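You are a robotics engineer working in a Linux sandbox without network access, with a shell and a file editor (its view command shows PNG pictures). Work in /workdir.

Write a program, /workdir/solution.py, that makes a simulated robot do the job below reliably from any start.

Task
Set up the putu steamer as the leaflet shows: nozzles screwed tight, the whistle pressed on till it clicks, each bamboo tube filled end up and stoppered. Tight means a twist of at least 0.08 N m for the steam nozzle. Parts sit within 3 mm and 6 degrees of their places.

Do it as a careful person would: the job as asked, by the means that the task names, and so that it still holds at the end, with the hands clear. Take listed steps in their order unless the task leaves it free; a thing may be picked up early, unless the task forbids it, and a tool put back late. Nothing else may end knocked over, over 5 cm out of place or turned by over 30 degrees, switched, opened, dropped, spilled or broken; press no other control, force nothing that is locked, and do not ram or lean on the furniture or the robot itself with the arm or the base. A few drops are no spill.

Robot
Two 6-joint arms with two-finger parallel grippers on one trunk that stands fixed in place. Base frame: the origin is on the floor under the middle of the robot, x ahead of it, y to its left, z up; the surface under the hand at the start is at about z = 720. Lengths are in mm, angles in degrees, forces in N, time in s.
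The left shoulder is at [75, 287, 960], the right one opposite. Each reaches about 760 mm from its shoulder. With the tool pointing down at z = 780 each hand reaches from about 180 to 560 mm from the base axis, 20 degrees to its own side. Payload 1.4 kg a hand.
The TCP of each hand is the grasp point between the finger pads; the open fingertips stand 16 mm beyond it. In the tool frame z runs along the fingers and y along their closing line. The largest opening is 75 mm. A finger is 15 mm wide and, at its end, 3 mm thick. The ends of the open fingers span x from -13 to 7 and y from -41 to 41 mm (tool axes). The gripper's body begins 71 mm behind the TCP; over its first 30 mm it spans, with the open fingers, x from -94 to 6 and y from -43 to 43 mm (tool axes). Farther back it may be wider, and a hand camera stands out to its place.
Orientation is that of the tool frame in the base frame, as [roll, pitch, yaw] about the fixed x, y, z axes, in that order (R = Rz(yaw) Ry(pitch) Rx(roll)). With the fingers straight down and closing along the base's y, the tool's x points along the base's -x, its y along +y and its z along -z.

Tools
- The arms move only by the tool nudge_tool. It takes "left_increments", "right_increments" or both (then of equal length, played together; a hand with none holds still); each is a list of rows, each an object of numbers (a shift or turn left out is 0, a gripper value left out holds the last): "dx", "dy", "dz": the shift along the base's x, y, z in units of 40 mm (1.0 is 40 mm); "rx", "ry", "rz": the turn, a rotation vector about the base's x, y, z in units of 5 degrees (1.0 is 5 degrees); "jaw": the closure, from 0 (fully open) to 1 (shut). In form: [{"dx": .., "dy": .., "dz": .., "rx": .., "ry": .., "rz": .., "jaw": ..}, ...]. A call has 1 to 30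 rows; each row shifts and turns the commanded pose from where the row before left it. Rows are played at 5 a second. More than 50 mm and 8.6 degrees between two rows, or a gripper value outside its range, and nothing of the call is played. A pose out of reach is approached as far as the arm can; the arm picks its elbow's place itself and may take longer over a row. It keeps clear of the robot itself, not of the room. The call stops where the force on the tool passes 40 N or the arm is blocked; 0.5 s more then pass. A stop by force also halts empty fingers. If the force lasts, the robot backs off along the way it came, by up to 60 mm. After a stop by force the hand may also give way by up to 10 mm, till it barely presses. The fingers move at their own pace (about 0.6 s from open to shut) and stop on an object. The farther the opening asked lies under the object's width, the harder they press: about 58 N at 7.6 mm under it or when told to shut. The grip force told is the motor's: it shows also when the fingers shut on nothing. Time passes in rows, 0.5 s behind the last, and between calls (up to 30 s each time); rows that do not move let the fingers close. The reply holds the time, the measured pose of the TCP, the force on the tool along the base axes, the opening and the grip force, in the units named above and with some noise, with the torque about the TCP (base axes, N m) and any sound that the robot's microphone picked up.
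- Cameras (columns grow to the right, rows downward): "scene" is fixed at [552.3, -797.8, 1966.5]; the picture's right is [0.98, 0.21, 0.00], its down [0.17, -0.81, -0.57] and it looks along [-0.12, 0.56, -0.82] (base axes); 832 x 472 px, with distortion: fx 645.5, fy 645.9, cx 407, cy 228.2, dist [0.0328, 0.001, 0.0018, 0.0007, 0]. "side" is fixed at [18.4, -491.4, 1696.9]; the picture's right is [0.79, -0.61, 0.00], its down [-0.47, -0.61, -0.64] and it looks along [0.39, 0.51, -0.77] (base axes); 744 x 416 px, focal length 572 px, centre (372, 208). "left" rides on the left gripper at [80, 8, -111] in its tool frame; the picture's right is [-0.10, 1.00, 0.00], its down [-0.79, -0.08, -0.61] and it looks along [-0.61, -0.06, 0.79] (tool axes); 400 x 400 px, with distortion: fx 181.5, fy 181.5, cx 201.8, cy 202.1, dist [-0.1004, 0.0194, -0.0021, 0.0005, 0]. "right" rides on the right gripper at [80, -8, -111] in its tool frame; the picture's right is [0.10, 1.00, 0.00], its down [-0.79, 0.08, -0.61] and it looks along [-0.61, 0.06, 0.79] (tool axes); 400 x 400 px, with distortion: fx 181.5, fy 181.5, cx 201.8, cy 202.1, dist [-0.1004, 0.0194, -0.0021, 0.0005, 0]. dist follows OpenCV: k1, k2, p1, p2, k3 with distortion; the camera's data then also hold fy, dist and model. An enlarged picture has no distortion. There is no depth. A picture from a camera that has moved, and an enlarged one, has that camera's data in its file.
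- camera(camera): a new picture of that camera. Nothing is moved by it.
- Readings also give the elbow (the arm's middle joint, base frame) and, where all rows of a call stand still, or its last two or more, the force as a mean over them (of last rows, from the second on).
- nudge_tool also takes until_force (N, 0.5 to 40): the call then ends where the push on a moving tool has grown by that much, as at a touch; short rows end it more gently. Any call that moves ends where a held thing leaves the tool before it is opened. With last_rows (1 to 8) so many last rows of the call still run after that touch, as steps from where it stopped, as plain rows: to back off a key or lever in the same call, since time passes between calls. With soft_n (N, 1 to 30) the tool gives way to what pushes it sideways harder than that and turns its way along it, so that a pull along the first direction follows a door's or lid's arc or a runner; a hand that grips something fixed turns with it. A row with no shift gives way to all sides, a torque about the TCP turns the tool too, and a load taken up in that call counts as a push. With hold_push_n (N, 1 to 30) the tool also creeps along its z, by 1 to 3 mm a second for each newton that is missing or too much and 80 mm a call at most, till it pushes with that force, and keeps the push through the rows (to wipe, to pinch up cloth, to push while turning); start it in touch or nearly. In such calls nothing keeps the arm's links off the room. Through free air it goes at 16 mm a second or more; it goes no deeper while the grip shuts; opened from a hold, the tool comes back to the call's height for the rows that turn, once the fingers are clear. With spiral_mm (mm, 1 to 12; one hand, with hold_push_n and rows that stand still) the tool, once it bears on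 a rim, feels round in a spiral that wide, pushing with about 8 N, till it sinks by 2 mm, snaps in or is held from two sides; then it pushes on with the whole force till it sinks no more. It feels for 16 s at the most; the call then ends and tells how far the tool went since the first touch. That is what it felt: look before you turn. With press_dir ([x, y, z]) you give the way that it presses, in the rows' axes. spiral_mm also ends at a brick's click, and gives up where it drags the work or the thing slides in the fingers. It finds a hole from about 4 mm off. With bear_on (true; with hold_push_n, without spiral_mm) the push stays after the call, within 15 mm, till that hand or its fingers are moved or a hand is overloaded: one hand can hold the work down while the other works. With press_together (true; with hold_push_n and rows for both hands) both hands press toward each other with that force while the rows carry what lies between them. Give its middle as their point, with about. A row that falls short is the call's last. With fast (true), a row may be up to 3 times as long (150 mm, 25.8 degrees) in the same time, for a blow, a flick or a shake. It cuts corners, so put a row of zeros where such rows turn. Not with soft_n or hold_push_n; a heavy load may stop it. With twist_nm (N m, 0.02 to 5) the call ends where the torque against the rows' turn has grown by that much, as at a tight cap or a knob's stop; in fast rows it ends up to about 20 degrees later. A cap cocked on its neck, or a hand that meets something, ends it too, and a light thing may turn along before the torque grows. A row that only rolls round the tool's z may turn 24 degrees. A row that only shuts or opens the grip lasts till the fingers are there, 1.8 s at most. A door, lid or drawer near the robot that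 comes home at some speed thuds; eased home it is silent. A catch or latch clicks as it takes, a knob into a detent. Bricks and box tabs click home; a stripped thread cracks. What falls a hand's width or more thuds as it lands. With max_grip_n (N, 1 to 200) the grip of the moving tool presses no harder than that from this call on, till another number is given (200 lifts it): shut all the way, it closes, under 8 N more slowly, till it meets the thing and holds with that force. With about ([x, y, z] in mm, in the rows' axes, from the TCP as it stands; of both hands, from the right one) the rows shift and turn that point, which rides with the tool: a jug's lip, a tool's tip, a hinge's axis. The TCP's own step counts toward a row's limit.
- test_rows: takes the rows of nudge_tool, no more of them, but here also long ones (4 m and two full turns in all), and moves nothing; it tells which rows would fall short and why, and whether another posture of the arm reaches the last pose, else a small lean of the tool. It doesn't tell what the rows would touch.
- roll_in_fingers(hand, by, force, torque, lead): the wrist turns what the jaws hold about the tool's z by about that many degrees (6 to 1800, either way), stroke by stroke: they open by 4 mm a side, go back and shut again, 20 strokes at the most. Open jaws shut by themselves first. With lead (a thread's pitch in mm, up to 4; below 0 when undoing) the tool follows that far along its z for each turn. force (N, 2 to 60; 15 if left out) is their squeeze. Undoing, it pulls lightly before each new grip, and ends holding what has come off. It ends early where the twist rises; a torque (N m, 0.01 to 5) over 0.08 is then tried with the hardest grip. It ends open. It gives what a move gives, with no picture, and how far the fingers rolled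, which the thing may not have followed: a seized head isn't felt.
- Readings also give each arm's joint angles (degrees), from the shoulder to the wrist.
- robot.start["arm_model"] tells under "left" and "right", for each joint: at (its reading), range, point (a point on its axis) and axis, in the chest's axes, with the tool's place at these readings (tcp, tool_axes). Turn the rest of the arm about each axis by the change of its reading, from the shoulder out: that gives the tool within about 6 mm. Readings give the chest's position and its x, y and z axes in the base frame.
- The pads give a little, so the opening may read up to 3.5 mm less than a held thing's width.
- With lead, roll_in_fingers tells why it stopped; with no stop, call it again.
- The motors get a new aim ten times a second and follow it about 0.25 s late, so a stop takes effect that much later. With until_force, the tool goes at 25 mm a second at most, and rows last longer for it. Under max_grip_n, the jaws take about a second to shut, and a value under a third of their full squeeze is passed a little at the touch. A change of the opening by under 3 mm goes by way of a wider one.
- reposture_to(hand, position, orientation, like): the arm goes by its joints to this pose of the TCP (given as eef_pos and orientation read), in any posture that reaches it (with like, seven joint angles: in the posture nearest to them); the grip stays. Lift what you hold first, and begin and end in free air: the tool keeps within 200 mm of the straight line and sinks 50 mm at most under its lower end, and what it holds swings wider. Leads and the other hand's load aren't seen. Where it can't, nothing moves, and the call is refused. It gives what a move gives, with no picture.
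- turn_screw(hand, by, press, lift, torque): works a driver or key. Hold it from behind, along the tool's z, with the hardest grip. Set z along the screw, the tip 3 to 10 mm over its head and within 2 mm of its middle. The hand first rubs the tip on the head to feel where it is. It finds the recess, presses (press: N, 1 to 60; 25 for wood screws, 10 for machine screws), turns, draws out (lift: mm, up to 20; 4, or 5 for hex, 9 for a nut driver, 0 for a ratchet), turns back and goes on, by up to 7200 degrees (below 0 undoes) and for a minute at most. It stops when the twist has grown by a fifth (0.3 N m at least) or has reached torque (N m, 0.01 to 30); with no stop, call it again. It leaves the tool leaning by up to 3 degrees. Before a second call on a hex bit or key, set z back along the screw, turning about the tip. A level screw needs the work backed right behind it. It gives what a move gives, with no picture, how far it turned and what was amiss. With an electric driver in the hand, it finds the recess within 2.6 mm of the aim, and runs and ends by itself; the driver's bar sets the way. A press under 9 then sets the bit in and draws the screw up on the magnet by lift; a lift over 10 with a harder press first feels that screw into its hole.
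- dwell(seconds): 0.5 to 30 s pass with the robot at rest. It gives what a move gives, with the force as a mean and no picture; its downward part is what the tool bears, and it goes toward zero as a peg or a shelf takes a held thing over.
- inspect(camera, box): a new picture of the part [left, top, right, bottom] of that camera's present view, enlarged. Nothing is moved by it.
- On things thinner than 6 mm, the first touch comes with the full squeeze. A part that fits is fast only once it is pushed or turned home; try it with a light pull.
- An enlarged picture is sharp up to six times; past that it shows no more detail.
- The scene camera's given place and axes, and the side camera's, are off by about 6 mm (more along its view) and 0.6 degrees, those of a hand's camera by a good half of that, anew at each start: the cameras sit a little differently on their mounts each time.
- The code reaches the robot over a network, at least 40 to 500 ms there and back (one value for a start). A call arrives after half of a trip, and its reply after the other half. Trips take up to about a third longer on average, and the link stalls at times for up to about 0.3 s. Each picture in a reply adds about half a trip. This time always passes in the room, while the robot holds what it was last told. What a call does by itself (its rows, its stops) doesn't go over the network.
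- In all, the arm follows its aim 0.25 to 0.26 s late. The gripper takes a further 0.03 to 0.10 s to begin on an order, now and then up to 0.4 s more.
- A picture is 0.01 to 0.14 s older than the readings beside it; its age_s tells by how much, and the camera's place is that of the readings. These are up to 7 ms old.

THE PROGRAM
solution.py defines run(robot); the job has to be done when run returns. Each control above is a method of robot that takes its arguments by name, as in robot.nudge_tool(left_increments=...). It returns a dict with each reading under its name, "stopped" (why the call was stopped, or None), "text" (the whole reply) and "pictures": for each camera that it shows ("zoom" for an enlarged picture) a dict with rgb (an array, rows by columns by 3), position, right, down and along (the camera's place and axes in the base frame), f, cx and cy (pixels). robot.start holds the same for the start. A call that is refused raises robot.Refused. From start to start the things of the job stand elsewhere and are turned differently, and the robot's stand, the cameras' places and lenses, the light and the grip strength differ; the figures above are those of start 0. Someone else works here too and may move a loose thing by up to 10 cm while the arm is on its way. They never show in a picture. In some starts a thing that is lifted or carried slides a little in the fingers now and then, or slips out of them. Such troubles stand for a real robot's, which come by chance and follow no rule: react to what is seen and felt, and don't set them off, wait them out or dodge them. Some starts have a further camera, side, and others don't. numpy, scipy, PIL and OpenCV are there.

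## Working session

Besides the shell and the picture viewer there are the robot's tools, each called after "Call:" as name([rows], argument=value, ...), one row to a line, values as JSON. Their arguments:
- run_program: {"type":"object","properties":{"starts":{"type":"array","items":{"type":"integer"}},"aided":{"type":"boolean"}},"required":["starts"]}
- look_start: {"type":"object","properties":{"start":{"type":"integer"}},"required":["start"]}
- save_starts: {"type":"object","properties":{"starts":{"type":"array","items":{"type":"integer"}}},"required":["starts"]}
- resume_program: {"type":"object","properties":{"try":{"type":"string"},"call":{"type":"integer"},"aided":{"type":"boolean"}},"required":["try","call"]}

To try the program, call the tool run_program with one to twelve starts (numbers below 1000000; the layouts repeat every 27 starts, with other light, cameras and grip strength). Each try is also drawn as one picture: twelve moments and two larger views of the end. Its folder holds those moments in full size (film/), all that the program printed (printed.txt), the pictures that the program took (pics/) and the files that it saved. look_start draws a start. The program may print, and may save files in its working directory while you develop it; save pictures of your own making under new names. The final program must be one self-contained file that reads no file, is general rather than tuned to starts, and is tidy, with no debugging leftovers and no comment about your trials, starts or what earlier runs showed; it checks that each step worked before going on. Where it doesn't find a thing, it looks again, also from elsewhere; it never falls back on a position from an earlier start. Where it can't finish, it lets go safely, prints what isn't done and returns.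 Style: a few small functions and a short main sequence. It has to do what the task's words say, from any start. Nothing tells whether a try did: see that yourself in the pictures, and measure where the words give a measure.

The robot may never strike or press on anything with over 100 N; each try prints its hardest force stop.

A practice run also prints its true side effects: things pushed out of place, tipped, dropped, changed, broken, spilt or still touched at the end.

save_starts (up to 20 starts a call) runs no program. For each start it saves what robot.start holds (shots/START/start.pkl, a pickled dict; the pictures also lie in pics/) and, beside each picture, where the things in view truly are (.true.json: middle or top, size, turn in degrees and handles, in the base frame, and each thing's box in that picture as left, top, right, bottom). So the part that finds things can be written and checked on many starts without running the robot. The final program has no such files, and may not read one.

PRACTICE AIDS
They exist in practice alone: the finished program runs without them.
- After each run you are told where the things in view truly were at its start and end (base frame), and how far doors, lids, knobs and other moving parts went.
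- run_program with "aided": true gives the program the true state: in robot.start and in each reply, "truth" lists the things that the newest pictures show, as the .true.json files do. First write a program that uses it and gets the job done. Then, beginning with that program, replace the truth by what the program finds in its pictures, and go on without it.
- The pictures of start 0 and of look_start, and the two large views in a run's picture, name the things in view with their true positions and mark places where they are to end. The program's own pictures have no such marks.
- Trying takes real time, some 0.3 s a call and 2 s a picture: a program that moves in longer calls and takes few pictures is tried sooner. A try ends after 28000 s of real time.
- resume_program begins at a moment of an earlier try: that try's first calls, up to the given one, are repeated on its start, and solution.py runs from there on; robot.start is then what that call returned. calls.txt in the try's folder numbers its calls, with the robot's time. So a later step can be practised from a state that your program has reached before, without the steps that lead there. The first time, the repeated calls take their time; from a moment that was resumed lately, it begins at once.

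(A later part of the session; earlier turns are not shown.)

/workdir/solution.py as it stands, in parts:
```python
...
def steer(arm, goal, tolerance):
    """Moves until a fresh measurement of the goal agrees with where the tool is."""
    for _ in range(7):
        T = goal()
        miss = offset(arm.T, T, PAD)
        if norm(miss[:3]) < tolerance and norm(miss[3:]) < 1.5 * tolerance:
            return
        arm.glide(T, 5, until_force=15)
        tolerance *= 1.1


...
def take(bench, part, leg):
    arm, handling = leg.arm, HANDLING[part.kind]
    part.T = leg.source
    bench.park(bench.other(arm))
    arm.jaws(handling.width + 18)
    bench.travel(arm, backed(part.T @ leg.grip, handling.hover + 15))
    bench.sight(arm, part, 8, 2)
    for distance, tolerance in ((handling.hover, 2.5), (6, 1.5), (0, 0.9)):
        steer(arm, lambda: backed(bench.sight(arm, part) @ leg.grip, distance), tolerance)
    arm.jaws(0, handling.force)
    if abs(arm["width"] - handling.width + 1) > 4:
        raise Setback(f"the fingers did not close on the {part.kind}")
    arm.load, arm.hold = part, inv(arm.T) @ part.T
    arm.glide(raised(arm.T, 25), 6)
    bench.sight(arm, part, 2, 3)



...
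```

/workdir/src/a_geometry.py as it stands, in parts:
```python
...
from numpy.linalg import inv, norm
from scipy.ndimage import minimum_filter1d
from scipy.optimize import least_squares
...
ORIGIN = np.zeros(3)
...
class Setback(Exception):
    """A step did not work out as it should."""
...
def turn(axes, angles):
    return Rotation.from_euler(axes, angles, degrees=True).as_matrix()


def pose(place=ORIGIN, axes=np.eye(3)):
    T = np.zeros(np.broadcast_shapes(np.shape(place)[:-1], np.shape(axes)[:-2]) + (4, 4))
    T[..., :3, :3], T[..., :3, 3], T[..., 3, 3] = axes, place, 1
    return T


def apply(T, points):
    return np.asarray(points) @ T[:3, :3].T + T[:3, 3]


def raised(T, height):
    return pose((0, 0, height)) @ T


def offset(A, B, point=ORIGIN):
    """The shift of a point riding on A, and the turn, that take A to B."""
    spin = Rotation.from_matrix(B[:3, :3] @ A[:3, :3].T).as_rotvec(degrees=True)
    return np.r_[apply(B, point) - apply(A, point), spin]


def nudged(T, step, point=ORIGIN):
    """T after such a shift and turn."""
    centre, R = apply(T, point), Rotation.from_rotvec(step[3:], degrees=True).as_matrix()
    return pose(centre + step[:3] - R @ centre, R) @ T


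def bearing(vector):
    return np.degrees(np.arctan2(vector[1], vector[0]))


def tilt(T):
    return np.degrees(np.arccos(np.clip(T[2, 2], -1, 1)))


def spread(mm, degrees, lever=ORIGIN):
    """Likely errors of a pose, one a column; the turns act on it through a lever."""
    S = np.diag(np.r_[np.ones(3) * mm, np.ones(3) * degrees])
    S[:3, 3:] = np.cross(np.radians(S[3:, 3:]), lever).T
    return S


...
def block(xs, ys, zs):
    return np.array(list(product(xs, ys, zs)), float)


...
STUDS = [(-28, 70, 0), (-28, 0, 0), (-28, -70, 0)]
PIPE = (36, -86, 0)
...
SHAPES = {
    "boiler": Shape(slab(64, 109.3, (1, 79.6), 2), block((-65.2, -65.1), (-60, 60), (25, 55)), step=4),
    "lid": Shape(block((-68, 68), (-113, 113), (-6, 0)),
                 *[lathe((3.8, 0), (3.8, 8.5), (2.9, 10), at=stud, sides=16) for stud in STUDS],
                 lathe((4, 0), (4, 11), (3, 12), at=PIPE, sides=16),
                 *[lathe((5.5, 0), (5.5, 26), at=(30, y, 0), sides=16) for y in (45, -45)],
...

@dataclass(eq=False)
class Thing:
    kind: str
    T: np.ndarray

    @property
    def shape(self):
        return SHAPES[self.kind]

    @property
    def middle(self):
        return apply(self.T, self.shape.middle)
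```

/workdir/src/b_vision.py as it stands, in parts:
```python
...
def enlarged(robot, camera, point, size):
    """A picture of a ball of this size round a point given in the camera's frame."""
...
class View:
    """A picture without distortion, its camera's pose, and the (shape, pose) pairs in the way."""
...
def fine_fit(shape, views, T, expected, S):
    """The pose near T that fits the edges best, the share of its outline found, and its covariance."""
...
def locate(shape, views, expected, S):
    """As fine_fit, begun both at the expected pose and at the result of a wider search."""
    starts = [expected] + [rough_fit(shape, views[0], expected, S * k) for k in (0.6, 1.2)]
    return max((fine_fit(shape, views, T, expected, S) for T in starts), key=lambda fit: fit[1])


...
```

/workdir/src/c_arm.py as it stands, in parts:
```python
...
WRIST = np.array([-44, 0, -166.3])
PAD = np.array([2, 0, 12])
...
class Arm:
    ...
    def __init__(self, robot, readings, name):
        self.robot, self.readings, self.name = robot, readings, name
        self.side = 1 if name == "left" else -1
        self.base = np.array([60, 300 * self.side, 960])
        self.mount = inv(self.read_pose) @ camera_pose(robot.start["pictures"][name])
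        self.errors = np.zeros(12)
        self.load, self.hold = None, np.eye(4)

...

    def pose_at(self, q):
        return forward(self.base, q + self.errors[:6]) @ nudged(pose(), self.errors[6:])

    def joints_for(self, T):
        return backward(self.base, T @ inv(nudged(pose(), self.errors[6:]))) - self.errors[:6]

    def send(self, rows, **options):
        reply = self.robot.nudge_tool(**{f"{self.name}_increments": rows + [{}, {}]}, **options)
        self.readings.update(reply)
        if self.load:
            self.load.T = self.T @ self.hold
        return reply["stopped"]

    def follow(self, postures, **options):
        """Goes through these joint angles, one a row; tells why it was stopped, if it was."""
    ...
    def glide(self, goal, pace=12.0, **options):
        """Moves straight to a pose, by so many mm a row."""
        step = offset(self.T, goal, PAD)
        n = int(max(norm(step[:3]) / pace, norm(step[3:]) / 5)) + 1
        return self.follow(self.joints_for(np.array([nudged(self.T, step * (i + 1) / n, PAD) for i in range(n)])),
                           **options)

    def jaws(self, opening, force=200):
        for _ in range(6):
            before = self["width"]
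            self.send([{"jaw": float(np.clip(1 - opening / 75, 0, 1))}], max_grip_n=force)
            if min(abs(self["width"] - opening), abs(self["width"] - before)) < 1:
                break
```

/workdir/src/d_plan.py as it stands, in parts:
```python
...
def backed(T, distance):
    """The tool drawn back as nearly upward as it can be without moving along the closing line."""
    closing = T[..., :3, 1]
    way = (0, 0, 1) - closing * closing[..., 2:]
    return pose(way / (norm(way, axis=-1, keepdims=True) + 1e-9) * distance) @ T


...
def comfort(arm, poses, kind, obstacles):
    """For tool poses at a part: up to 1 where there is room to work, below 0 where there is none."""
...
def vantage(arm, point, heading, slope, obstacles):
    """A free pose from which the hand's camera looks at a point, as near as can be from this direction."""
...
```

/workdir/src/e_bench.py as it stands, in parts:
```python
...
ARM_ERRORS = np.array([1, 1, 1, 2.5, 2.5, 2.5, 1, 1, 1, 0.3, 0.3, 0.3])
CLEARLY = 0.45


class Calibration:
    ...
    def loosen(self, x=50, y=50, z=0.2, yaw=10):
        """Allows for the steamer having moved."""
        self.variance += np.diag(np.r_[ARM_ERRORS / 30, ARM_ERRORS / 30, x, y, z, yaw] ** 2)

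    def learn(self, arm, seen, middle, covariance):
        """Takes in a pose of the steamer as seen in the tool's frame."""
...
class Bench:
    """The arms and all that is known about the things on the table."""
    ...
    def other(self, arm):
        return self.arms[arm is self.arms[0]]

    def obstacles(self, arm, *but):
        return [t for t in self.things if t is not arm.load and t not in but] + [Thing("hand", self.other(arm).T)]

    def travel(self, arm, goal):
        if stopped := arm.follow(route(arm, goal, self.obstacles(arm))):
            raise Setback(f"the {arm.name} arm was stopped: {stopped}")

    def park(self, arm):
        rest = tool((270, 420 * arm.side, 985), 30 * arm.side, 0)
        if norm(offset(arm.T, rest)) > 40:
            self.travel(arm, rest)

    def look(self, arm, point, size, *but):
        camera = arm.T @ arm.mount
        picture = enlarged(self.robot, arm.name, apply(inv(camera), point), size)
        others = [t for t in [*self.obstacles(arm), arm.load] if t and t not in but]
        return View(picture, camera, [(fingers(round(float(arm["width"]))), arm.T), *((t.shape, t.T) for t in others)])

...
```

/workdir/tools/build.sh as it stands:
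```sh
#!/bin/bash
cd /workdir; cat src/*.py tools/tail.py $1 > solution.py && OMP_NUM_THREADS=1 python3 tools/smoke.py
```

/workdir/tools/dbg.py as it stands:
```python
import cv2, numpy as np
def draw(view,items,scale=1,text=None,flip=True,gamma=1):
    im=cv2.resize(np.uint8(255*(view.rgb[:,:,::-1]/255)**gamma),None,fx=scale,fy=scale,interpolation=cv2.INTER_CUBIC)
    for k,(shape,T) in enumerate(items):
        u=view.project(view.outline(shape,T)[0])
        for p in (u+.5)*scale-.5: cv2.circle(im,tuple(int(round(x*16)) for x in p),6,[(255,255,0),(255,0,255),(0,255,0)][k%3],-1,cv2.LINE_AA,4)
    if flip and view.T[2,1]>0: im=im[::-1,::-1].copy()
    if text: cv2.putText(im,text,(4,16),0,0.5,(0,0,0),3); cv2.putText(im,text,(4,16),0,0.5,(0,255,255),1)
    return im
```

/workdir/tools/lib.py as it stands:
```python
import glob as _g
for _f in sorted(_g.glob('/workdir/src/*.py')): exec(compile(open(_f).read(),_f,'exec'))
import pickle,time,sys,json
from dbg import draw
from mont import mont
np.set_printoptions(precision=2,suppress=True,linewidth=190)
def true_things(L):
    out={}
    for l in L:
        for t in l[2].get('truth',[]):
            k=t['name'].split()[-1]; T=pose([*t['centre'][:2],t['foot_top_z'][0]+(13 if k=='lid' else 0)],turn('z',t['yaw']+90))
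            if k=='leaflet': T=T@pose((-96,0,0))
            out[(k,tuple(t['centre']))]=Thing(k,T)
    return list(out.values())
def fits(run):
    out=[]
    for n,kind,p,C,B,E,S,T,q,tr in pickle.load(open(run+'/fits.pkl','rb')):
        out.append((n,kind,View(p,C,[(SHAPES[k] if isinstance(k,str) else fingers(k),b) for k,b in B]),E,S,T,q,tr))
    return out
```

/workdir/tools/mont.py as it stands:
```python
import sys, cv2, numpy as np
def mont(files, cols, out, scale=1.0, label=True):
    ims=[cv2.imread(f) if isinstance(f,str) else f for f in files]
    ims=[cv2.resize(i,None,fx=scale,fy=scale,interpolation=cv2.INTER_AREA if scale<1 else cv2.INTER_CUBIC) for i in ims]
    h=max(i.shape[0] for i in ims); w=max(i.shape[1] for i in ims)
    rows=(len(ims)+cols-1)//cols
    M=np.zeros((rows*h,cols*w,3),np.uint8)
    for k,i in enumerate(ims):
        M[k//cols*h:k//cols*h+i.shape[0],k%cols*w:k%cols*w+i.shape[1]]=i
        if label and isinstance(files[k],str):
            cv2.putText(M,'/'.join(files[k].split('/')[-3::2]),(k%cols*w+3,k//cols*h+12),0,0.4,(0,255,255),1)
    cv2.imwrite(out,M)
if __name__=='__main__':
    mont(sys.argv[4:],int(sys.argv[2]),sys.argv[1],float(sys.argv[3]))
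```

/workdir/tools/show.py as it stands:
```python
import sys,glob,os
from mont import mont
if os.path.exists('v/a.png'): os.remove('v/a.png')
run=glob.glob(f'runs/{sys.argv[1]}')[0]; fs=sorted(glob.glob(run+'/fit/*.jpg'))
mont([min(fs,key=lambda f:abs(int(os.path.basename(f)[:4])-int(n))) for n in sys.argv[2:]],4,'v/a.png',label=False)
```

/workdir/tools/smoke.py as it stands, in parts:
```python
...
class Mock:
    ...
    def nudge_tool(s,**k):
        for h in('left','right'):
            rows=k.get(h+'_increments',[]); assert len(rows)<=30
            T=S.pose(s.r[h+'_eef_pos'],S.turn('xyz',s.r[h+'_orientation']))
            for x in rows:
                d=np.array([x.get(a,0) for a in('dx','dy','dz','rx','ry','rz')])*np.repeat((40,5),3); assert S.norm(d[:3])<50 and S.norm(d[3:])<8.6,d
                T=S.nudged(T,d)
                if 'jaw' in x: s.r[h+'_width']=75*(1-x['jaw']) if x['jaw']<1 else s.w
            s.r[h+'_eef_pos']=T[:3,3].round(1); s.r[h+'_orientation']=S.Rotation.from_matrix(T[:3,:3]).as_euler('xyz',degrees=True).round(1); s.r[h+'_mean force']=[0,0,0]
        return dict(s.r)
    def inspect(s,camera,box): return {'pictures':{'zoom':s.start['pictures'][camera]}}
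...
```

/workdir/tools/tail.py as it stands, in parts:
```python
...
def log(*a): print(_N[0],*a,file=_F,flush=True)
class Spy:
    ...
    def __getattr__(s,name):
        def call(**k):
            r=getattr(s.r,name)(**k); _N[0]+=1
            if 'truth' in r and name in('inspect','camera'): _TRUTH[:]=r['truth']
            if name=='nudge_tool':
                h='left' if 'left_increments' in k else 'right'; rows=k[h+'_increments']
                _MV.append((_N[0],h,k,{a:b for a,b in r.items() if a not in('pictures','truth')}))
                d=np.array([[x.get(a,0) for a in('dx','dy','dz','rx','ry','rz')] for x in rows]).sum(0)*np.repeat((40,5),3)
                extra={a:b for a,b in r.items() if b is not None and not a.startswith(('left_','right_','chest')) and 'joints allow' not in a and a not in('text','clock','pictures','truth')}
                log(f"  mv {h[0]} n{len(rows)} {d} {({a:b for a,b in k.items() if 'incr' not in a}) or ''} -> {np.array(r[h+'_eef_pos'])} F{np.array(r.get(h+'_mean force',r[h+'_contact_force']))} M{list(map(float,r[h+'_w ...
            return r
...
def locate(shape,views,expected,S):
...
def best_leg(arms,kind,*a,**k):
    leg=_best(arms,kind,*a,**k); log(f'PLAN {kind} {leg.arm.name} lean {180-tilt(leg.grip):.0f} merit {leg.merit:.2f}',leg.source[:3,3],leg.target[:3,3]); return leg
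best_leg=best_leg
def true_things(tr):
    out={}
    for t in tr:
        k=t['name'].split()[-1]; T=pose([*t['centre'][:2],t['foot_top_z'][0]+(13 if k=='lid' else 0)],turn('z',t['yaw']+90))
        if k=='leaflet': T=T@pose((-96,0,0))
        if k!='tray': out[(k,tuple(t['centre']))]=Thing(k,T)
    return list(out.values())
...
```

View /workdir/v/a.png

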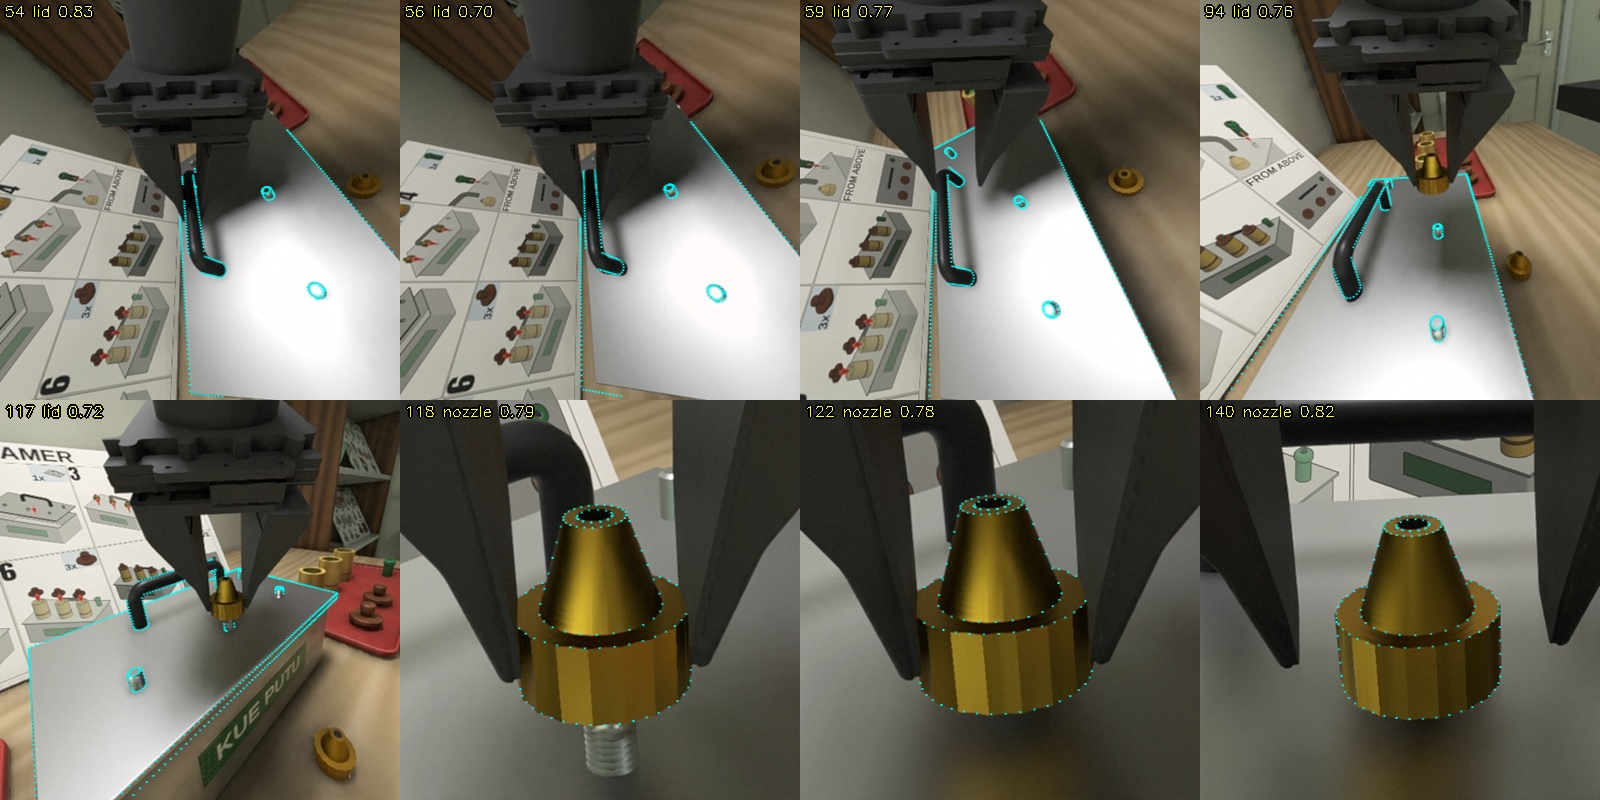

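```bash
cd /workdir && python3 - <<'E'
s=open('src/a_geometry.py').read()
s=s.replace('(-113, 113), (-6, 0)),','(-113, 113), (-3, 0)), block((-62, 62), (-107, 107), (-10.5, -3)),')
s=s.replace('''def spread(''','''def levelled(T, point=ORIGIN):
    """T set upright about a point riding on it, if it is nearly so."""
    return nudged(T, np.r_[ORIGIN, np.degrees(np.cross(T[:3, 2], (0, 0, 1)))], point) if tilt(T) < 10 else T


def spread(''')
open('src/a_geometry.py','w').write(s)
s=open('src/b_vision.py').read()
s=s.replace('''    return max((fine_fit(shape, views, T, expected, S) for T in starts), key=lambda fit: fit[1])''','''    return max((fine_fit(shape, views, T, expected, S) for T in starts),
               key=lambda fit: fit[1] - 0.003 * norm(inv(S) @ offset(expected, fit[0], shape.middle)) ** 2)''')
open('src/b_vision.py','w').write(s)
s=open('src/e_bench.py').read()
a=s.index('    def look('); 
s=s[:a]+'''    def look(self, arm, point, size):
        camera = arm.T @ arm.mount
        return View(enlarged(self.robot, arm.name, apply(inv(camera), point), size), camera)

    def find_fingers(self, arm):
        """Measures how the hand's camera sits on its mount."""
        arm.jaws(75)
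        view = self.look(arm, arm.T[:3, 3], 135)
        T, quality, _ = locate(arm.fingers, [view], arm.T, spread(6, 0.01))
        if quality < CLEARLY:
            raise Setback(f"the {arm.name} camera does not show the fingers")
        arm.mount = inv(T) @ view.T

    def measure(self, arm, thing, doubt, views=()):
        """Takes a picture of a thing and fits its outline; gives the picture and the fit."""
        held = thing is arm.load
        aim = spread(0.1, 0.01 if held else 0.3 + 3 / 3 ** self.calibration.count[arm],
                     thing.middle - apply(arm.T, WRIST))
        S = np.linalg.cholesky(aim @ aim.T + doubt @ doubt.T)
        views = [self.look(arm, thing.middle, thing.shape.size + 20 + 2 * norm(S[:3])), *views]
        for view in views:
            view.blockers = [(arm.fingers, arm.T), (SHAPES["hand"], self.other(arm).T),
                             *((t.shape, t.T) for t in self.things if t is not thing)]
        return views[0], *locate(thing.shape, views, thing.T if held else levelled(thing.T, thing.shape.middle), S)

    def sight(self, arm, thing, doubt=STILL, views=()):
        """Brings a thing's pose up to date; gives the picture that showed it."""
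        for wider in (1, 3):
            view, T, quality, covariance = self.measure(arm, thing, doubt * wider, views)
            if quality > CLEARLY:
                break
        else:
            raise Setback(f"the {thing.kind} is not where it was")
        seen = inv(arm.T) @ T
        if thing is self.landmark:
            depth = np.r_[thing.middle - view.T[:3, 3], ORIGIN] / 200
            self.calibration.learn(arm, seen, thing.shape.middle, covariance + np.outer(depth, depth))
        change = arm.T @ seen @ inv(thing.T)
        for each in self.steamer if thing is self.landmark else [thing]:
            each.T = change @ each.T
        if thing is arm.load:
            arm.hold = seen
        return view


'''
s=s.replace('CLEARLY = 0.45\n','''CLEARLY = 0.5                              # the share of an outline that counts as having seen it
STILL = spread(2, 0.5)                     # the doubt about a thing that was just measured,
STALE = spread((8, 8, 4), (0.5, 0.5, 2))   # measured a while ago or from afar,
LOOSE = spread(2.5, 3)                     # or is in the fingers
''')
open('src/e_bench.py','w').write(s)
s=open('src/c_arm.py').read()
s=s.replace('''    def pose_at(''','''    @property
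    def fingers(self):
        return fingers(round(float(self["width"])))

    def pose_at(''')
s=s.replace('''        if self.load:
''','''        self.clicks += "click" in reply["text"]
        if self.load:
''').replace('self.load, self.hold = None, np.eye(4)','self.load, self.hold, self.clicks = None, pose(), 0')
s=s.replace('''    def jaws(''','''    def touch_down(self, depth, force=5):
        """Sinks until something bears the tool, which should be at this depth; then it no longer presses."""
        floor = self.T[2, 3] - depth
        for _ in range(4):
            before = self.T[2, 3]
            self.glide(raised(self.T, min(floor - before, 0) - 8), 0.8, until_force=force)
            if self.T[2, 3] < floor + 1 or self.T[2, 3] > before - 1:
                break

    def press(self, force, **options):
        self.send([{}] * 8, hold_push_n=force, press_dir=[0, 0, -1], **options)
        self.touch_down(0, 1)

    def jaws(''')
open('src/c_arm.py','w').write(s)
s=open('src/d_plan.py').read()
a=s.index('@dataclass\nclass Handling'); b=s.index('SPINS =')
s=s[:a]+'''@dataclass
class Handling:
    height: float    # where the pads hold the part
    width: float
    force: float
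    hover: float     # how far the hand keeps off before it takes the part and after it lets go
    entry: float     # the part's height over its place when it meets what it goes on,
    slips_to: float  # and when it has slid on as far as it does by itself


HANDLING = {
    "lid": Handling(32, 11, 58, 50, 8, 0),
    "nozzle": Handling(8.5, 26, 25, 45, 10, 4),
    "whistle": Handling(27, 22, 40, 40, 12, 4),
    "tube": Handling(42, 36, 25, 50, 12, 0),
    "stopper": Handling(24.5, 18, 30, 35, 8, 0),
}
'''+s[b:]
open('src/d_plan.py','w').write(s)
for f in('tools/tail.py','tools/lib.py'):
    s=open(f).read().replace("13 if k=='lid'","10.5 if k=='lid'"); open(f,'w').write(s)
s=open('tools/tail.py').read()
s=s.replace("extra={a:b for a,b in r.items() if b is not None and not a.startswith(('left_','right_','chest'))","extra={a[-24:]:(b[11:70] if a=='stopped' else b) for a,b in r.items() if b is not None and not a.startswith(('left_','right_','chest','stopped in'))")
s=s.replace("{({a:b for a,b in k.items() if 'incr' not in a}) or ''}","{' '.join(f'{a[:5]}={b}' for a,b in k.items() if 'incr' not in a and a!='press_dir')}")
open('tools/tail.py','w').write(s)
E
cat > src/g_steps.py <<'E'
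# ---------------------------------------------------------------- steps

PITCH = 1.3


def steer(arm, goal, tolerance):
    """Moves until a fresh measurement of the goal agrees with where the tool is."""
    for _ in range(7):
        T = goal()
        miss = offset(arm.T, T, PAD)
        if norm(miss[:3] * (1, 1, 0.6)) < tolerance and norm(miss[3:]) < 1.5 * tolerance:
            return
        arm.glide(T, 5, until_force=15)
        tolerance *= 1.1


def calibrate(bench, arm):
    boiler = bench.landmark
    for k, (heading, slope) in enumerate(((25, 55), (65, 45), (-15, 50), (25, 30))):
        bench.travel(arm, vantage(arm, boiler.middle, -arm.side * heading, slope, bench.obstacles(arm)))
        bench.sight(arm, boiler, STILL if k else 2 * STALE)
    bench.park(arm)


def take(bench, part, leg):
    arm, handling = leg.arm, HANDLING[part.kind]

    def goal():
        bench.sight(arm, part)
        return backed(levelled(part.T, part.shape.middle) @ leg.grip, distance)

    part.T = leg.source
    bench.park(bench.other(arm))
    arm.jaws(handling.width + 18)
    bench.travel(arm, backed(part.T @ leg.grip, handling.hover + 15))
    bench.sight(arm, part, STALE)
    for distance, tolerance in ((handling.hover, 3), (6, 2), (0, 0.8)):
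        steer(arm, goal, tolerance)
    arm.jaws(0, handling.force)
    if abs(arm["width"] - handling.width + 1) > 4:
        raise Setback(f"the fingers did not close on the {part.kind}")
    arm.load, arm.hold = part, inv(arm.T) @ part.T
    arm.glide(raised(arm.T, 25), 6)
    bench.sight(arm, part, LOOSE)


def put_on(bench, arm, host, seat):
    """Slides the held part onto its host, where its pose is to be seat."""
    part, handling = arm.load, HANDLING[arm.load.kind]

    def goal(height=0, doubt=STILL):
        view = bench.sight(arm, part, LOOSE)
        if part.kind != "lid":
            bench.sight(arm, host, doubt, [view])
        return raised(levelled(host.T @ seat), height) @ inv(arm.hold)

    def height():
        return -offset(arm.T, goal(), arm.hold[:3, 3])[2]

    bench.travel(arm, raised(host.T @ seat, 45) @ inv(arm.hold))
    arm.glide(goal(35, STALE), 5, until_force=15)
    for _ in range(4):
        steer(arm, lambda: goal(handling.entry + 3.5), 0.6)
        arm.touch_down(handling.entry + 3.5 - handling.slips_to)
        if height() < (handling.slips_to * 2 + handling.entry) / 3:
            return
        log('MISSED',offset(arm.T, goal(), arm.hold[:3, 3]))
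    raise Setback(f"the {part.kind} does not slide on")


def let_go(arm):
    part, arm.load = arm.load, None
    arm.jaws(HANDLING[part.kind].width + 18)
    arm.glide(backed(arm.T, HANDLING[part.kind].hover), 6)


def swing(arm, axis, angle, drop=0.0, **options):
    """Takes the tool round an upright axis, counter-clockwise as seen from above."""
    step, point = np.array([0, 0, -drop, 0, 0, angle]), apply(inv(arm.T), axis)
    shares = np.linspace(0, 1, int(abs(angle) / 6) + 2)[1:]
    return arm.follow(arm.joints_for(np.array([nudged(arm.T, step * share, point) for share in shares])), **options)


def free_arc(bench, arm, nozzle, grip):
    """The first and last heading between which the hand can go round a nozzle from where it is."""
    headings = bearing(arm.T[:3, 1]) - 90 + np.arange(-150, 151, 5)
    poses = np.array([pose(nozzle.T[:3, 3], turn("z", heading)) for heading in headings]) @ grip
    free = comfort(arm, poses, "nozzle", bench.obstacles(arm, nozzle)) > 0.3
    free &= abs(arm.joints_for(poses)[:, 5]) < 65
    arcs = label(free | (abs(headings - headings[30]) < 11))[0]
    return headings[free & (arcs == arcs[30])][[-1, 0]]


def screw_tight(bench, arm, grip, seat):
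    """Turns the held nozzle down its stud, stroke by stroke, until it resists from the start of one."""
    nozzle, arm.load = arm.load, None
    first, last = free_arc(bench, arm, nozzle, grip)

    def heading():
        return (bearing(arm.T[:3, 1]) - 90 - last + 90) % 360 - 90 + last

    def goal():
        bench.sight(arm, nozzle)
        return pose(levelled(nozzle.T, nozzle.shape.middle)[:3, 3], turn("z", first)) @ grip

    arm.jaws(0, 16)
    for _ in range(int(2000 / (first - last)) + 3):
        start = heading()
        stopped = swing(arm, nozzle.middle, last - start, (start - last) / 360 * PITCH, twist_nm=0.17)
        log('STROKE',round(start),round(heading()),bool(stopped),nozzle.T[2,3].round(1))
        if stopped and start - heading() < 20:
            arm.load, arm.hold = nozzle, inv(arm.T) @ nozzle.T
            return
        arm.jaws(42)
        swing(arm, nozzle.middle, first - heading())
        steer(arm, goal, 1.5)
        arm.jaws(0, 16)
    raise Setback("the nozzle does not come tight")


E
sed -i 's/^from scipy.ndimage import minimum_filter1d/from scipy.ndimage import label, minimum_filter1d/' src/a_geometry.py
cat > tools/x1.py <<'E'
def mount(bench,part,host,place):
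    leg=best_leg(bench.arms,part.kind,part.T,host.T@pose(place),[t for t in bench.things if t is not part],11 if part.kind=='nozzle' else 1)
    seat=inv(host.T)@leg.target; take(bench,part,leg); put_on(bench,leg.arm,host,seat); log('SEAT',part.kind,offset(host.T@seat,part.T)); return leg,seat
def after(bench,leg,part,host,seat):
    let_go(leg.arm); bench.steamer.append(part)
    if part.kind=='lid': bench.landmark=part; bench.calibration.state[26]+=83; bench.calibration.loosen(z=2)
    bench.calibration.loosen(3,3,.1,1)
    if part.kind!='lid': bench.sight(leg.arm,host)
    bench.sight(leg.arm,part,LOOSE); log('AFTER',part.kind,offset(host.T@seat,part.T))
def experiment(robot):
    bench=Bench(robot); bench.things+=true_things(robot.start['truth'])
    of=lambda k:sorted([t for t in bench.things if t.kind==k],key=lambda t:-t.T[1,3])
    boiler=of('boiler')[0]; bench.landmark=boiler; bench.steamer=[boiler]
    for arm in bench.arms: bench.park(arm); bench.find_fingers(arm)
    for arm in bench.arms[::-1]: calibrate(bench,arm)
    lid=of('lid')[0]; leg,seat=mount(bench,lid,boiler,(0,0,83)); after(bench,leg,lid,boiler,seat)
    p=of('nozzle')[1]; leg,seat=mount(bench,p,lid,STUDS[1]); arm=leg.arm; screw_tight(bench,arm,leg.grip,seat)
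    for g,t in((16,.25),(16,.4),(30,.6),(50,1.0)):
        arm.jaws(0,g); log('TWIST',g,t); swing(arm,p.middle,-20,twist_nm=t); bench.calibration.loosen(); bench.sight(arm,lid,STALE)
    after(bench,leg,p,lid,seat)
    p=of('whistle')[0]; leg,seat=mount(bench,p,lid,PIPE); arm=leg.arm
    for f in(8,14,20,28):
        c=arm.clicks; log('PRESS',f); arm.press(f); bench.sight(arm,lid); bench.sight(arm,p,LOOSE); log('SEAT',offset(lid.T@seat,p.T))
        if arm.clicks>c: break
    after(bench,leg,p,lid,seat)
    t=of('tube')[1]; leg,seat=mount(bench,t,lid,STUDS[1]); after(bench,leg,t,lid,seat)
    p=of('stopper')[1]; leg,seat=mount(bench,p,t,(0,0,56)); after(bench,leg,p,t,seat)
E
sed -i "s/^        return dict(s.r)/        return dict(s.r,stopped='x'*30 if 'twist_nm' in k else None)/" tools/smoke.py; tools/build.sh tools/x1.py
```

```text
Traceback (most recent call last):
  File "/workdir/solution.py", line 919, in run
    try: globals().get('experiment',_run)(Spy(robot))
         ~~~~~~~~~~~~~~~~~~~~~~~~~~~~~~~~^^^^^^^^^^^^
  File "/workdir/solution.py", line 938, in experiment
    p=of('nozzle')[1]; leg,seat=mount(bench,p,lid,STUDS[1]); arm=leg.arm; screw_tight(bench,arm,leg.grip,seat)
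                                                                          ~~~~~~~~~~~^^^^^^^^^^^^^^^^^^^^^^^^^
  File "/workdir/solution.py", line 865, in screw_tight
    raise Setback("the nozzle does not come tight")
solution.Setback: the nozzle does not come tight

200 END cpu 2.230020563
```

```bash
cd /workdir && sed -i "s/^            for x in rows:/            for x in rows[:1 if 'twist_nm' in k else 6 if k.get('until_force')==5 and 0 else 99]:/" tools/smoke.py; tools/build.sh tools/x1.py
```

```text
211 END cpu 3.661932424
```

Call:
run_program(starts=[3], aided=true)

```text
start 3: the program ran to its end; ended at 354 s after 223 calls; force stops 0; side effects: none; picture: runs/013_start3/film.png
truly, at the start (base frame, mm): putu boiler middle [564.0, 101.0, 760.0], turned -94.0 degrees; boiler lid middle [494.0, 470.0, 750.0], turned -102.0 degrees; bamboo tube middle [574.0, -99.0, 756.0], turned -95.0 degrees; wooden stopper middle [493.0, -68.0, 740.0], turned 47.0 degrees; bamboo tube middle [567.0, -177.0, 756.0], turned -95.0 degrees; wooden stopper middle [502.0, -174.0, 740.0], turned 132.0 degrees; bamboo tube middle [516.0, -330.0, 756.0], turned -68.0 degrees; wooden stopper middle [447.0, -448.0, 736.0], turned 151.0 degrees; steam nozzle middle [428.0, 150.0, 733.0], turned -147.0 degrees; steam nozzle middle [726.0, 345.0, 733.0], turned -87.0 degrees; steam nozzle middle [437.0, 90.0, 733.0], turned 169.0 degrees; steam whistle middle [572.0, -338.0, 742.0], turned 41.0 degrees; red putu tray middle [485.0, 426.0, 726.0], turned -102.0 degrees; red bamboo tray middle [530.0, -206.0, 726.0], turned -95.0 degrees
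truly, at the end (base frame, mm): putu boiler middle [562.0, 103.0, 760.0], turned -106.0 degrees; boiler lid middle [562.0, 103.0, 818.0], turned -106.0 degrees; bamboo tube middle [574.0, -99.0, 756.0], turned -95.0 degrees; wooden stopper middle [493.0, -68.0, 740.0], turned 47.0 degrees; bamboo tube middle [567.0, -177.0, 756.0], turned -95.0 degrees; wooden stopper middle [502.0, -174.0, 740.0], turned 132.0 degrees; bamboo tube middle [500.0, -324.0, 756.0], turned -62.0 degrees; wooden stopper middle [447.0, -448.0, 736.0], turned 151.0 degrees; steam nozzle middle [535.0, 110.0, 816.0], turned -155.0 degrees; steam nozzle middle [726.0, 345.0, 733.0], turned -87.0 degrees; steam nozzle middle [437.0, 90.0, 733.0], turned 169.0 degrees; steam whistle middle [561.0, -288.0, 742.0], turned 34.0 degrees; red bamboo tray middle [530.0, -206.0, 726.0], turned -95.0 degrees; red putu tray middle [485.0, 426.0, 726.0], turned -102.0 degrees
```

```bash
cd /workdir; L=$(ls -d runs/* | tail -1)/log.txt; grep -E "PLAN|SEAT|AFTER|MISSED|Error|Setback|hold_|until=[15] |twist=(0.2|0.4|0.6|1.0)|sound|heard|END" $L | cut -c1-230; grep STROKE $L | cut -d' ' -f3- | tr '\n' ';'
```

```text
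24 PLAN lid left lean 25 merit 0.74 [494.  470.  734.5] [567.3 119.9 804.5]
51   mv l n27 [  0.   -0.  -19.5   0.    0.    0. ] until=5 -> [594.5 102.4 843. ] F[-1.8  0.2  0.9] M[0.06, -0.1, 0.0] w11.5 g53.1 t87 {'stopped': 'row 22 (left hand): the force on the tool changed by as muc'}
52 SEAT lid [-0.5 -0.6 -1.7  0.3  0.8  0.1]
55 AFTER lid [-0.5 -0.6 -1.7  0.3  0.8  0.1]
55 PLAN nozzle left lean 30 merit 0.98 [428. 150. 720.] [539.1 118.9 803.6]
93   mv l n24 [  0.   -0.  -17.4  -0.   -0.   -0. ] until=5 -> [530.  104.4 831. ] F[ 0.3 -0.4  2.9] M[0.0, 0.07, -0.03] w24.6 g25.6 t133 {'stopped': 'row 19 (left hand): the force on the tool changed by as muc'}
95 SEAT nozzle [-0.6 -0.   4.4  0.1  0.3 -0. ]
191   mv l n6 [ -0.6   1.6   0.7   0.2  -0.8 -20.2] twist=0.25 -> [530.4 104.  827.1] F[ 2.6 -1.9  0.6] M[0.0, 0.02, 0.1] w24.6 g16.8 t315 
194   mv l n6 [ -0.1   1.7   0.6   0.2  -0.7 -20.1] twist=0.4 -> [530.4 106.  827.9] F[ 3.  -1.8 -0. ] M[0.1, 0.03, 0.19] w24.6 g17.0 t318 
197   mv l n6 [  0.6   1.6   0.4   0.2  -0.7 -20. ] twist=0.6 -> [529.3 108.  827.7] F[-2.8  0.7 -1.2] M[-0.03, -0.01, 0.16] w24.0 g28.3 t322 
200   mv l n6 [  1.2   1.2   0.2   0.2  -0.7 -19.9] twist=1.0 -> [529.9 112.7 828. ] F[-2.5  0.9 -0.8] M[-0.05, 0.12, 0.57] w23.8 g52.5 t326 
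205 AFTER nozzle [ -0.9   0.9   0.9   0.3   0.6 -63.2]
205 PLAN whistle right lean 40 merit 0.57 [ 572. -338.  724.] [577.9  25.1 804.5]
    seat=inv(host.T)@leg.target; take(bench,part,leg); put_on(bench,leg.arm,host,seat); log('SEAT',part.kind,offset(host.T@seat,part.T)); return leg,seat
    raise Setback(f"the {thing.kind} is not where it was")
<run_path>.Setback: the whistle is not where it was
223 END cpu 18.217689632
-22 -81 False 808.1;38 -82 False 808.3;38 -81 False 808.1;38 -82 False 807.5;38 -81 False 806.8;39 -81 False 807.2;38 -81 False 806.2;38 -81 False 806.6;38 -81 False 805.4;38 -39 True 804.9;39 22 True 805.2;
```

```bash
cd /workdir && L=$(ls -d runs/* | tail -1)/log.txt; grep -E "^(192|195|198|201) +see" $L | cut -c1-25,100-170; grep -E "^(14|23) +learn" $L; grep -E "^(207|208|209|21[0-6]) +(see|mv)" $L | cut -c1-175; python3 tools/show.py '013*' 209 210 214 223
```

```text
192  see lid q0.77 at[566[562.0, 103.0, 818.0], -94.0, 0)
195  see lid q0.79 at[567[563.0, 102.0, 818.0], -94.0, 0)
198  see lid q0.74 at[567[563.0, 102.0, 818.0], -94.0, 0)
201  see lid q0.74 at[5640.4] ([562.0, 103.0, 818.0], -106.0, 0)
14    learn 1.6 [ 0.1  0.1 -0.1 -3.5 -1.1 -4.9  0.8 -0.1 -0.5 -0.  -0.   0.1] [581.5 102.7 720.   -3.9]
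23    learn 3.3 [ 1.2  0.4 -0.5  1.2  1.8 -1.9 -0.  -0.1  0.2  0.1  0.1  0. ] [567.4 119.4 720.2  -1.9]
207   mv r n3 [0 0 0 0 0 0] max_g=200 -> [ 258.9 -412.1  990.5] F[-0.1  0.1  0.1] M[-0.01, 0.02, -0.03] w40.0 g0.2 t337 
208   mv r n21 [ 301.8   58.  -171.8   33.7  -46.    98.5]  -> [ 560.1 -355.4  820.2] F[-1.9  0.9  0.4] M[-0.01, 0.02, -0.01] w40.0 g0.1 t342 
209  see whistle q0.79 at[ 590.7 -321.7  722.2] tilt0.8 d[18.7 16.5 -1.8 -0.7  0.2 -0.4] sd[0.2 0.7 0.5] ([572.0, -338.0, 742.0], 41.0, 0)
210  see whistle q0.86 at[ 590.6 -322.1  722.3] tilt1.0 d[-0.1 -0.3  0.1 -1.   0.3 -0. ] sd[0.1 0.4 0.3] ([572.0, -338.0, 742.0], 41.0, 0)
211   mv r n9 [ 19.   16.5 -18.6   0.3  -0.3  -0.2] until=15 -> [ 579.  -339.3  798.4] F[ 2.  -0.8 -0.4] M[-0.02, 0.05, 0.01] w40.0 g0.0 t345 
212  see whistle q0.15 at[ 590.6 -320.8  721.5] tilt0.1 d[-0.1  1.  -0.8  0.1  0.1  0. ] sd[0.1 0.7 0.5] ([572.0, -338.0, 742.0], 41.0, 0)
213  see whistle q0.86 at[ 583.9 -320.4  713.7] tilt3.0 d[-5.9  1.8 -8.6 -1.3  2.7  0.2] sd[0.1 0.5 0.4] ([572.0, -338.0, 742.0], 41.0, 0)
214   mv r n4 [-5.2  2.3 -5.4  0.1 -0.2 -0.3] until=15 -> [ 574.3 -336.   794.1] F[-2.7  0.4  1.3] M[-0.01, 0.0, -0.03] w40.0 g0.2 t347 
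215  see whistle q0.13 at[ 590.8 -321.4  714.7] tilt0.2 d[ 6.  -1.5  1.1 -0.  -0.2 -0.2] sd[0.2 0.7 0.6] ([572.0, -338.0, 742.0], 40.0, 0)
216  see whistle q0.85 at[ 601.2 -324.1  730.6] tilt2.0 d[16.  -3.7 16.9 -1.6 -1.2 -0.3] sd[0.1 0.4 0.2]
```

View /workdir/v/a.png

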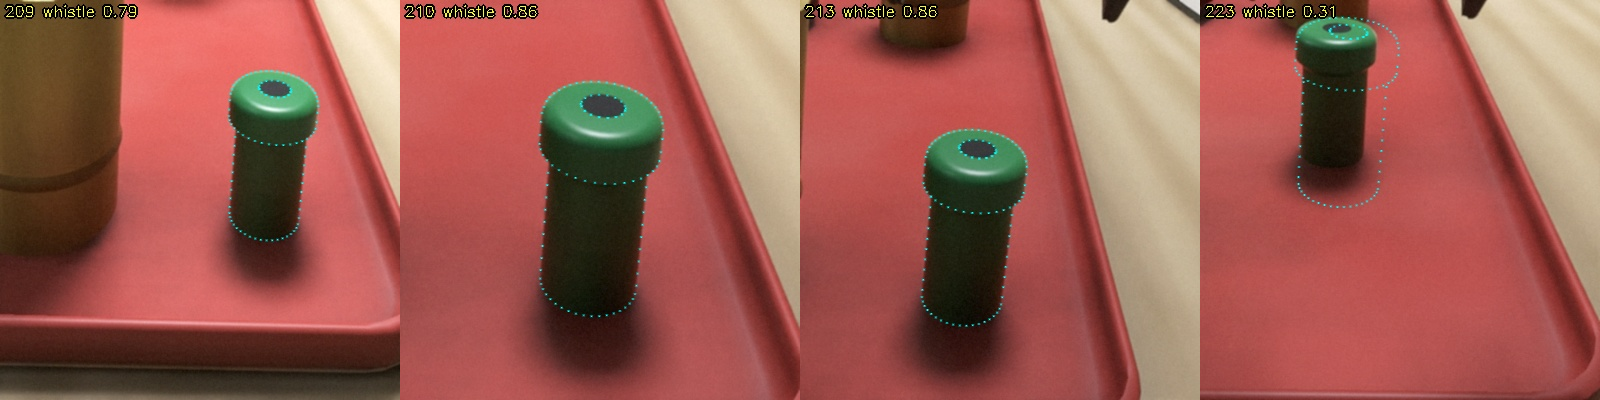

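```bash
cd /workdir && R=runs/013_start3; grep -E "^(21[7-9]|22[0-3]) +(see|mv)" $R/log.txt | cut -c1-150; ls $R $R/film | tr '\n' ' '; tail -3 $R/calls.txt | cut -c1-200; cat > tools/t16.py <<'E'
from lib import *
F=[f for f in fits('runs/013_start3') if f[0]>=212]
ims=[draw(f[2],[(SHAPES[f[1]],f[3])],text=str(f[0])) for f in F[:8]]
mont(ims,8,'v/b.png',.5); a=cv2.imread(sorted(__import__('glob').glob('runs/013_start3/film/*'))[-1]); b=cv2.imread('v/b.png'); print(a.shape)
M=np.zeros((a.shape[0]+200,1600,3),np.uint8); M[:200,:b.shape[1]]=b; M[200:,:a.shape[1]]=a[:,:1600]; cv2.imwrite('v/a.png',M)
E
python3 tools/t16.py
```

```text
217   mv r n7 [ 4.1 -2.6 14.  -0.6  0.6  0. ] until=15 -> [ 579.9 -338.5  810.4] F[ 2.5 -0.6 -0.8] M[0.04, -0.04, -0.02] w40.0 g0.1 t350 
218  see whistle q0.86 at[ 594.4 -323.1  722.8] tilt1.1 d[-6.2  0.8 -7.7 -0.9  0.5  0.2] sd[0.1 0.4 0.3] ([572.0, -338.0, 742.0], 40.0, 0)
219   mv r n4 [-1.1 -0.6 -8.9 -0.2  0.4  0.2] until=15 -> [ 578.3 -338.9  799.3] F[-2.3  0.9 -0.3] M[0.03, 0.0, 0.01] w40.0 g0.1 t352 
220  see whistle q0.87 at[ 595.4 -323.   723.4] tilt1.1 d[ 0.9  0.2  0.6 -1.1  0.2 -0. ] sd[0.1 0.4 0.2] ([572.0, -338.0, 742.0], 40.0, 0)
221   mv r n4 [ 0.5  0.1  2.7  0.1 -0.1  0.3] until=15 -> [ 575.7 -338.9  799.2] F[ 1.9 -0.1 -0.9] M[0.03, -0.01, 0.01] w40.0 g0.0 t353 
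222  see whistle q0.31 at[ 590.2 -314.6  731.2] tilt0.6 d[-5.1  7.9  7.7  0.6  0.3  0.2] sd[0.1 0.7 0.4]
223  see whistle q0.31 at[ 583.4 -314.2  738.6] tilt1.2 d[-11.7   8.3  15.1   0.5   1.1   0.1] sd[0.1 0.8 0.4]
runs/013_start3: calls.txt film film.png fit fits.pkl log.txt moves.pkl pics printed.txt solution.py  runs/013_start3/film: 00_0s.png 01_21s.png 02_52s.png 03_70s.png 04_87s.png 05_110s.png 06_133s.png 07_180s.png 08_213s.png 09_251s.png 10_315s.png 11_354s.png 221 353.2 s nudge_tool
222 353.3 s inspect
223 353.7 s inspect
(400, 640, 3)
```

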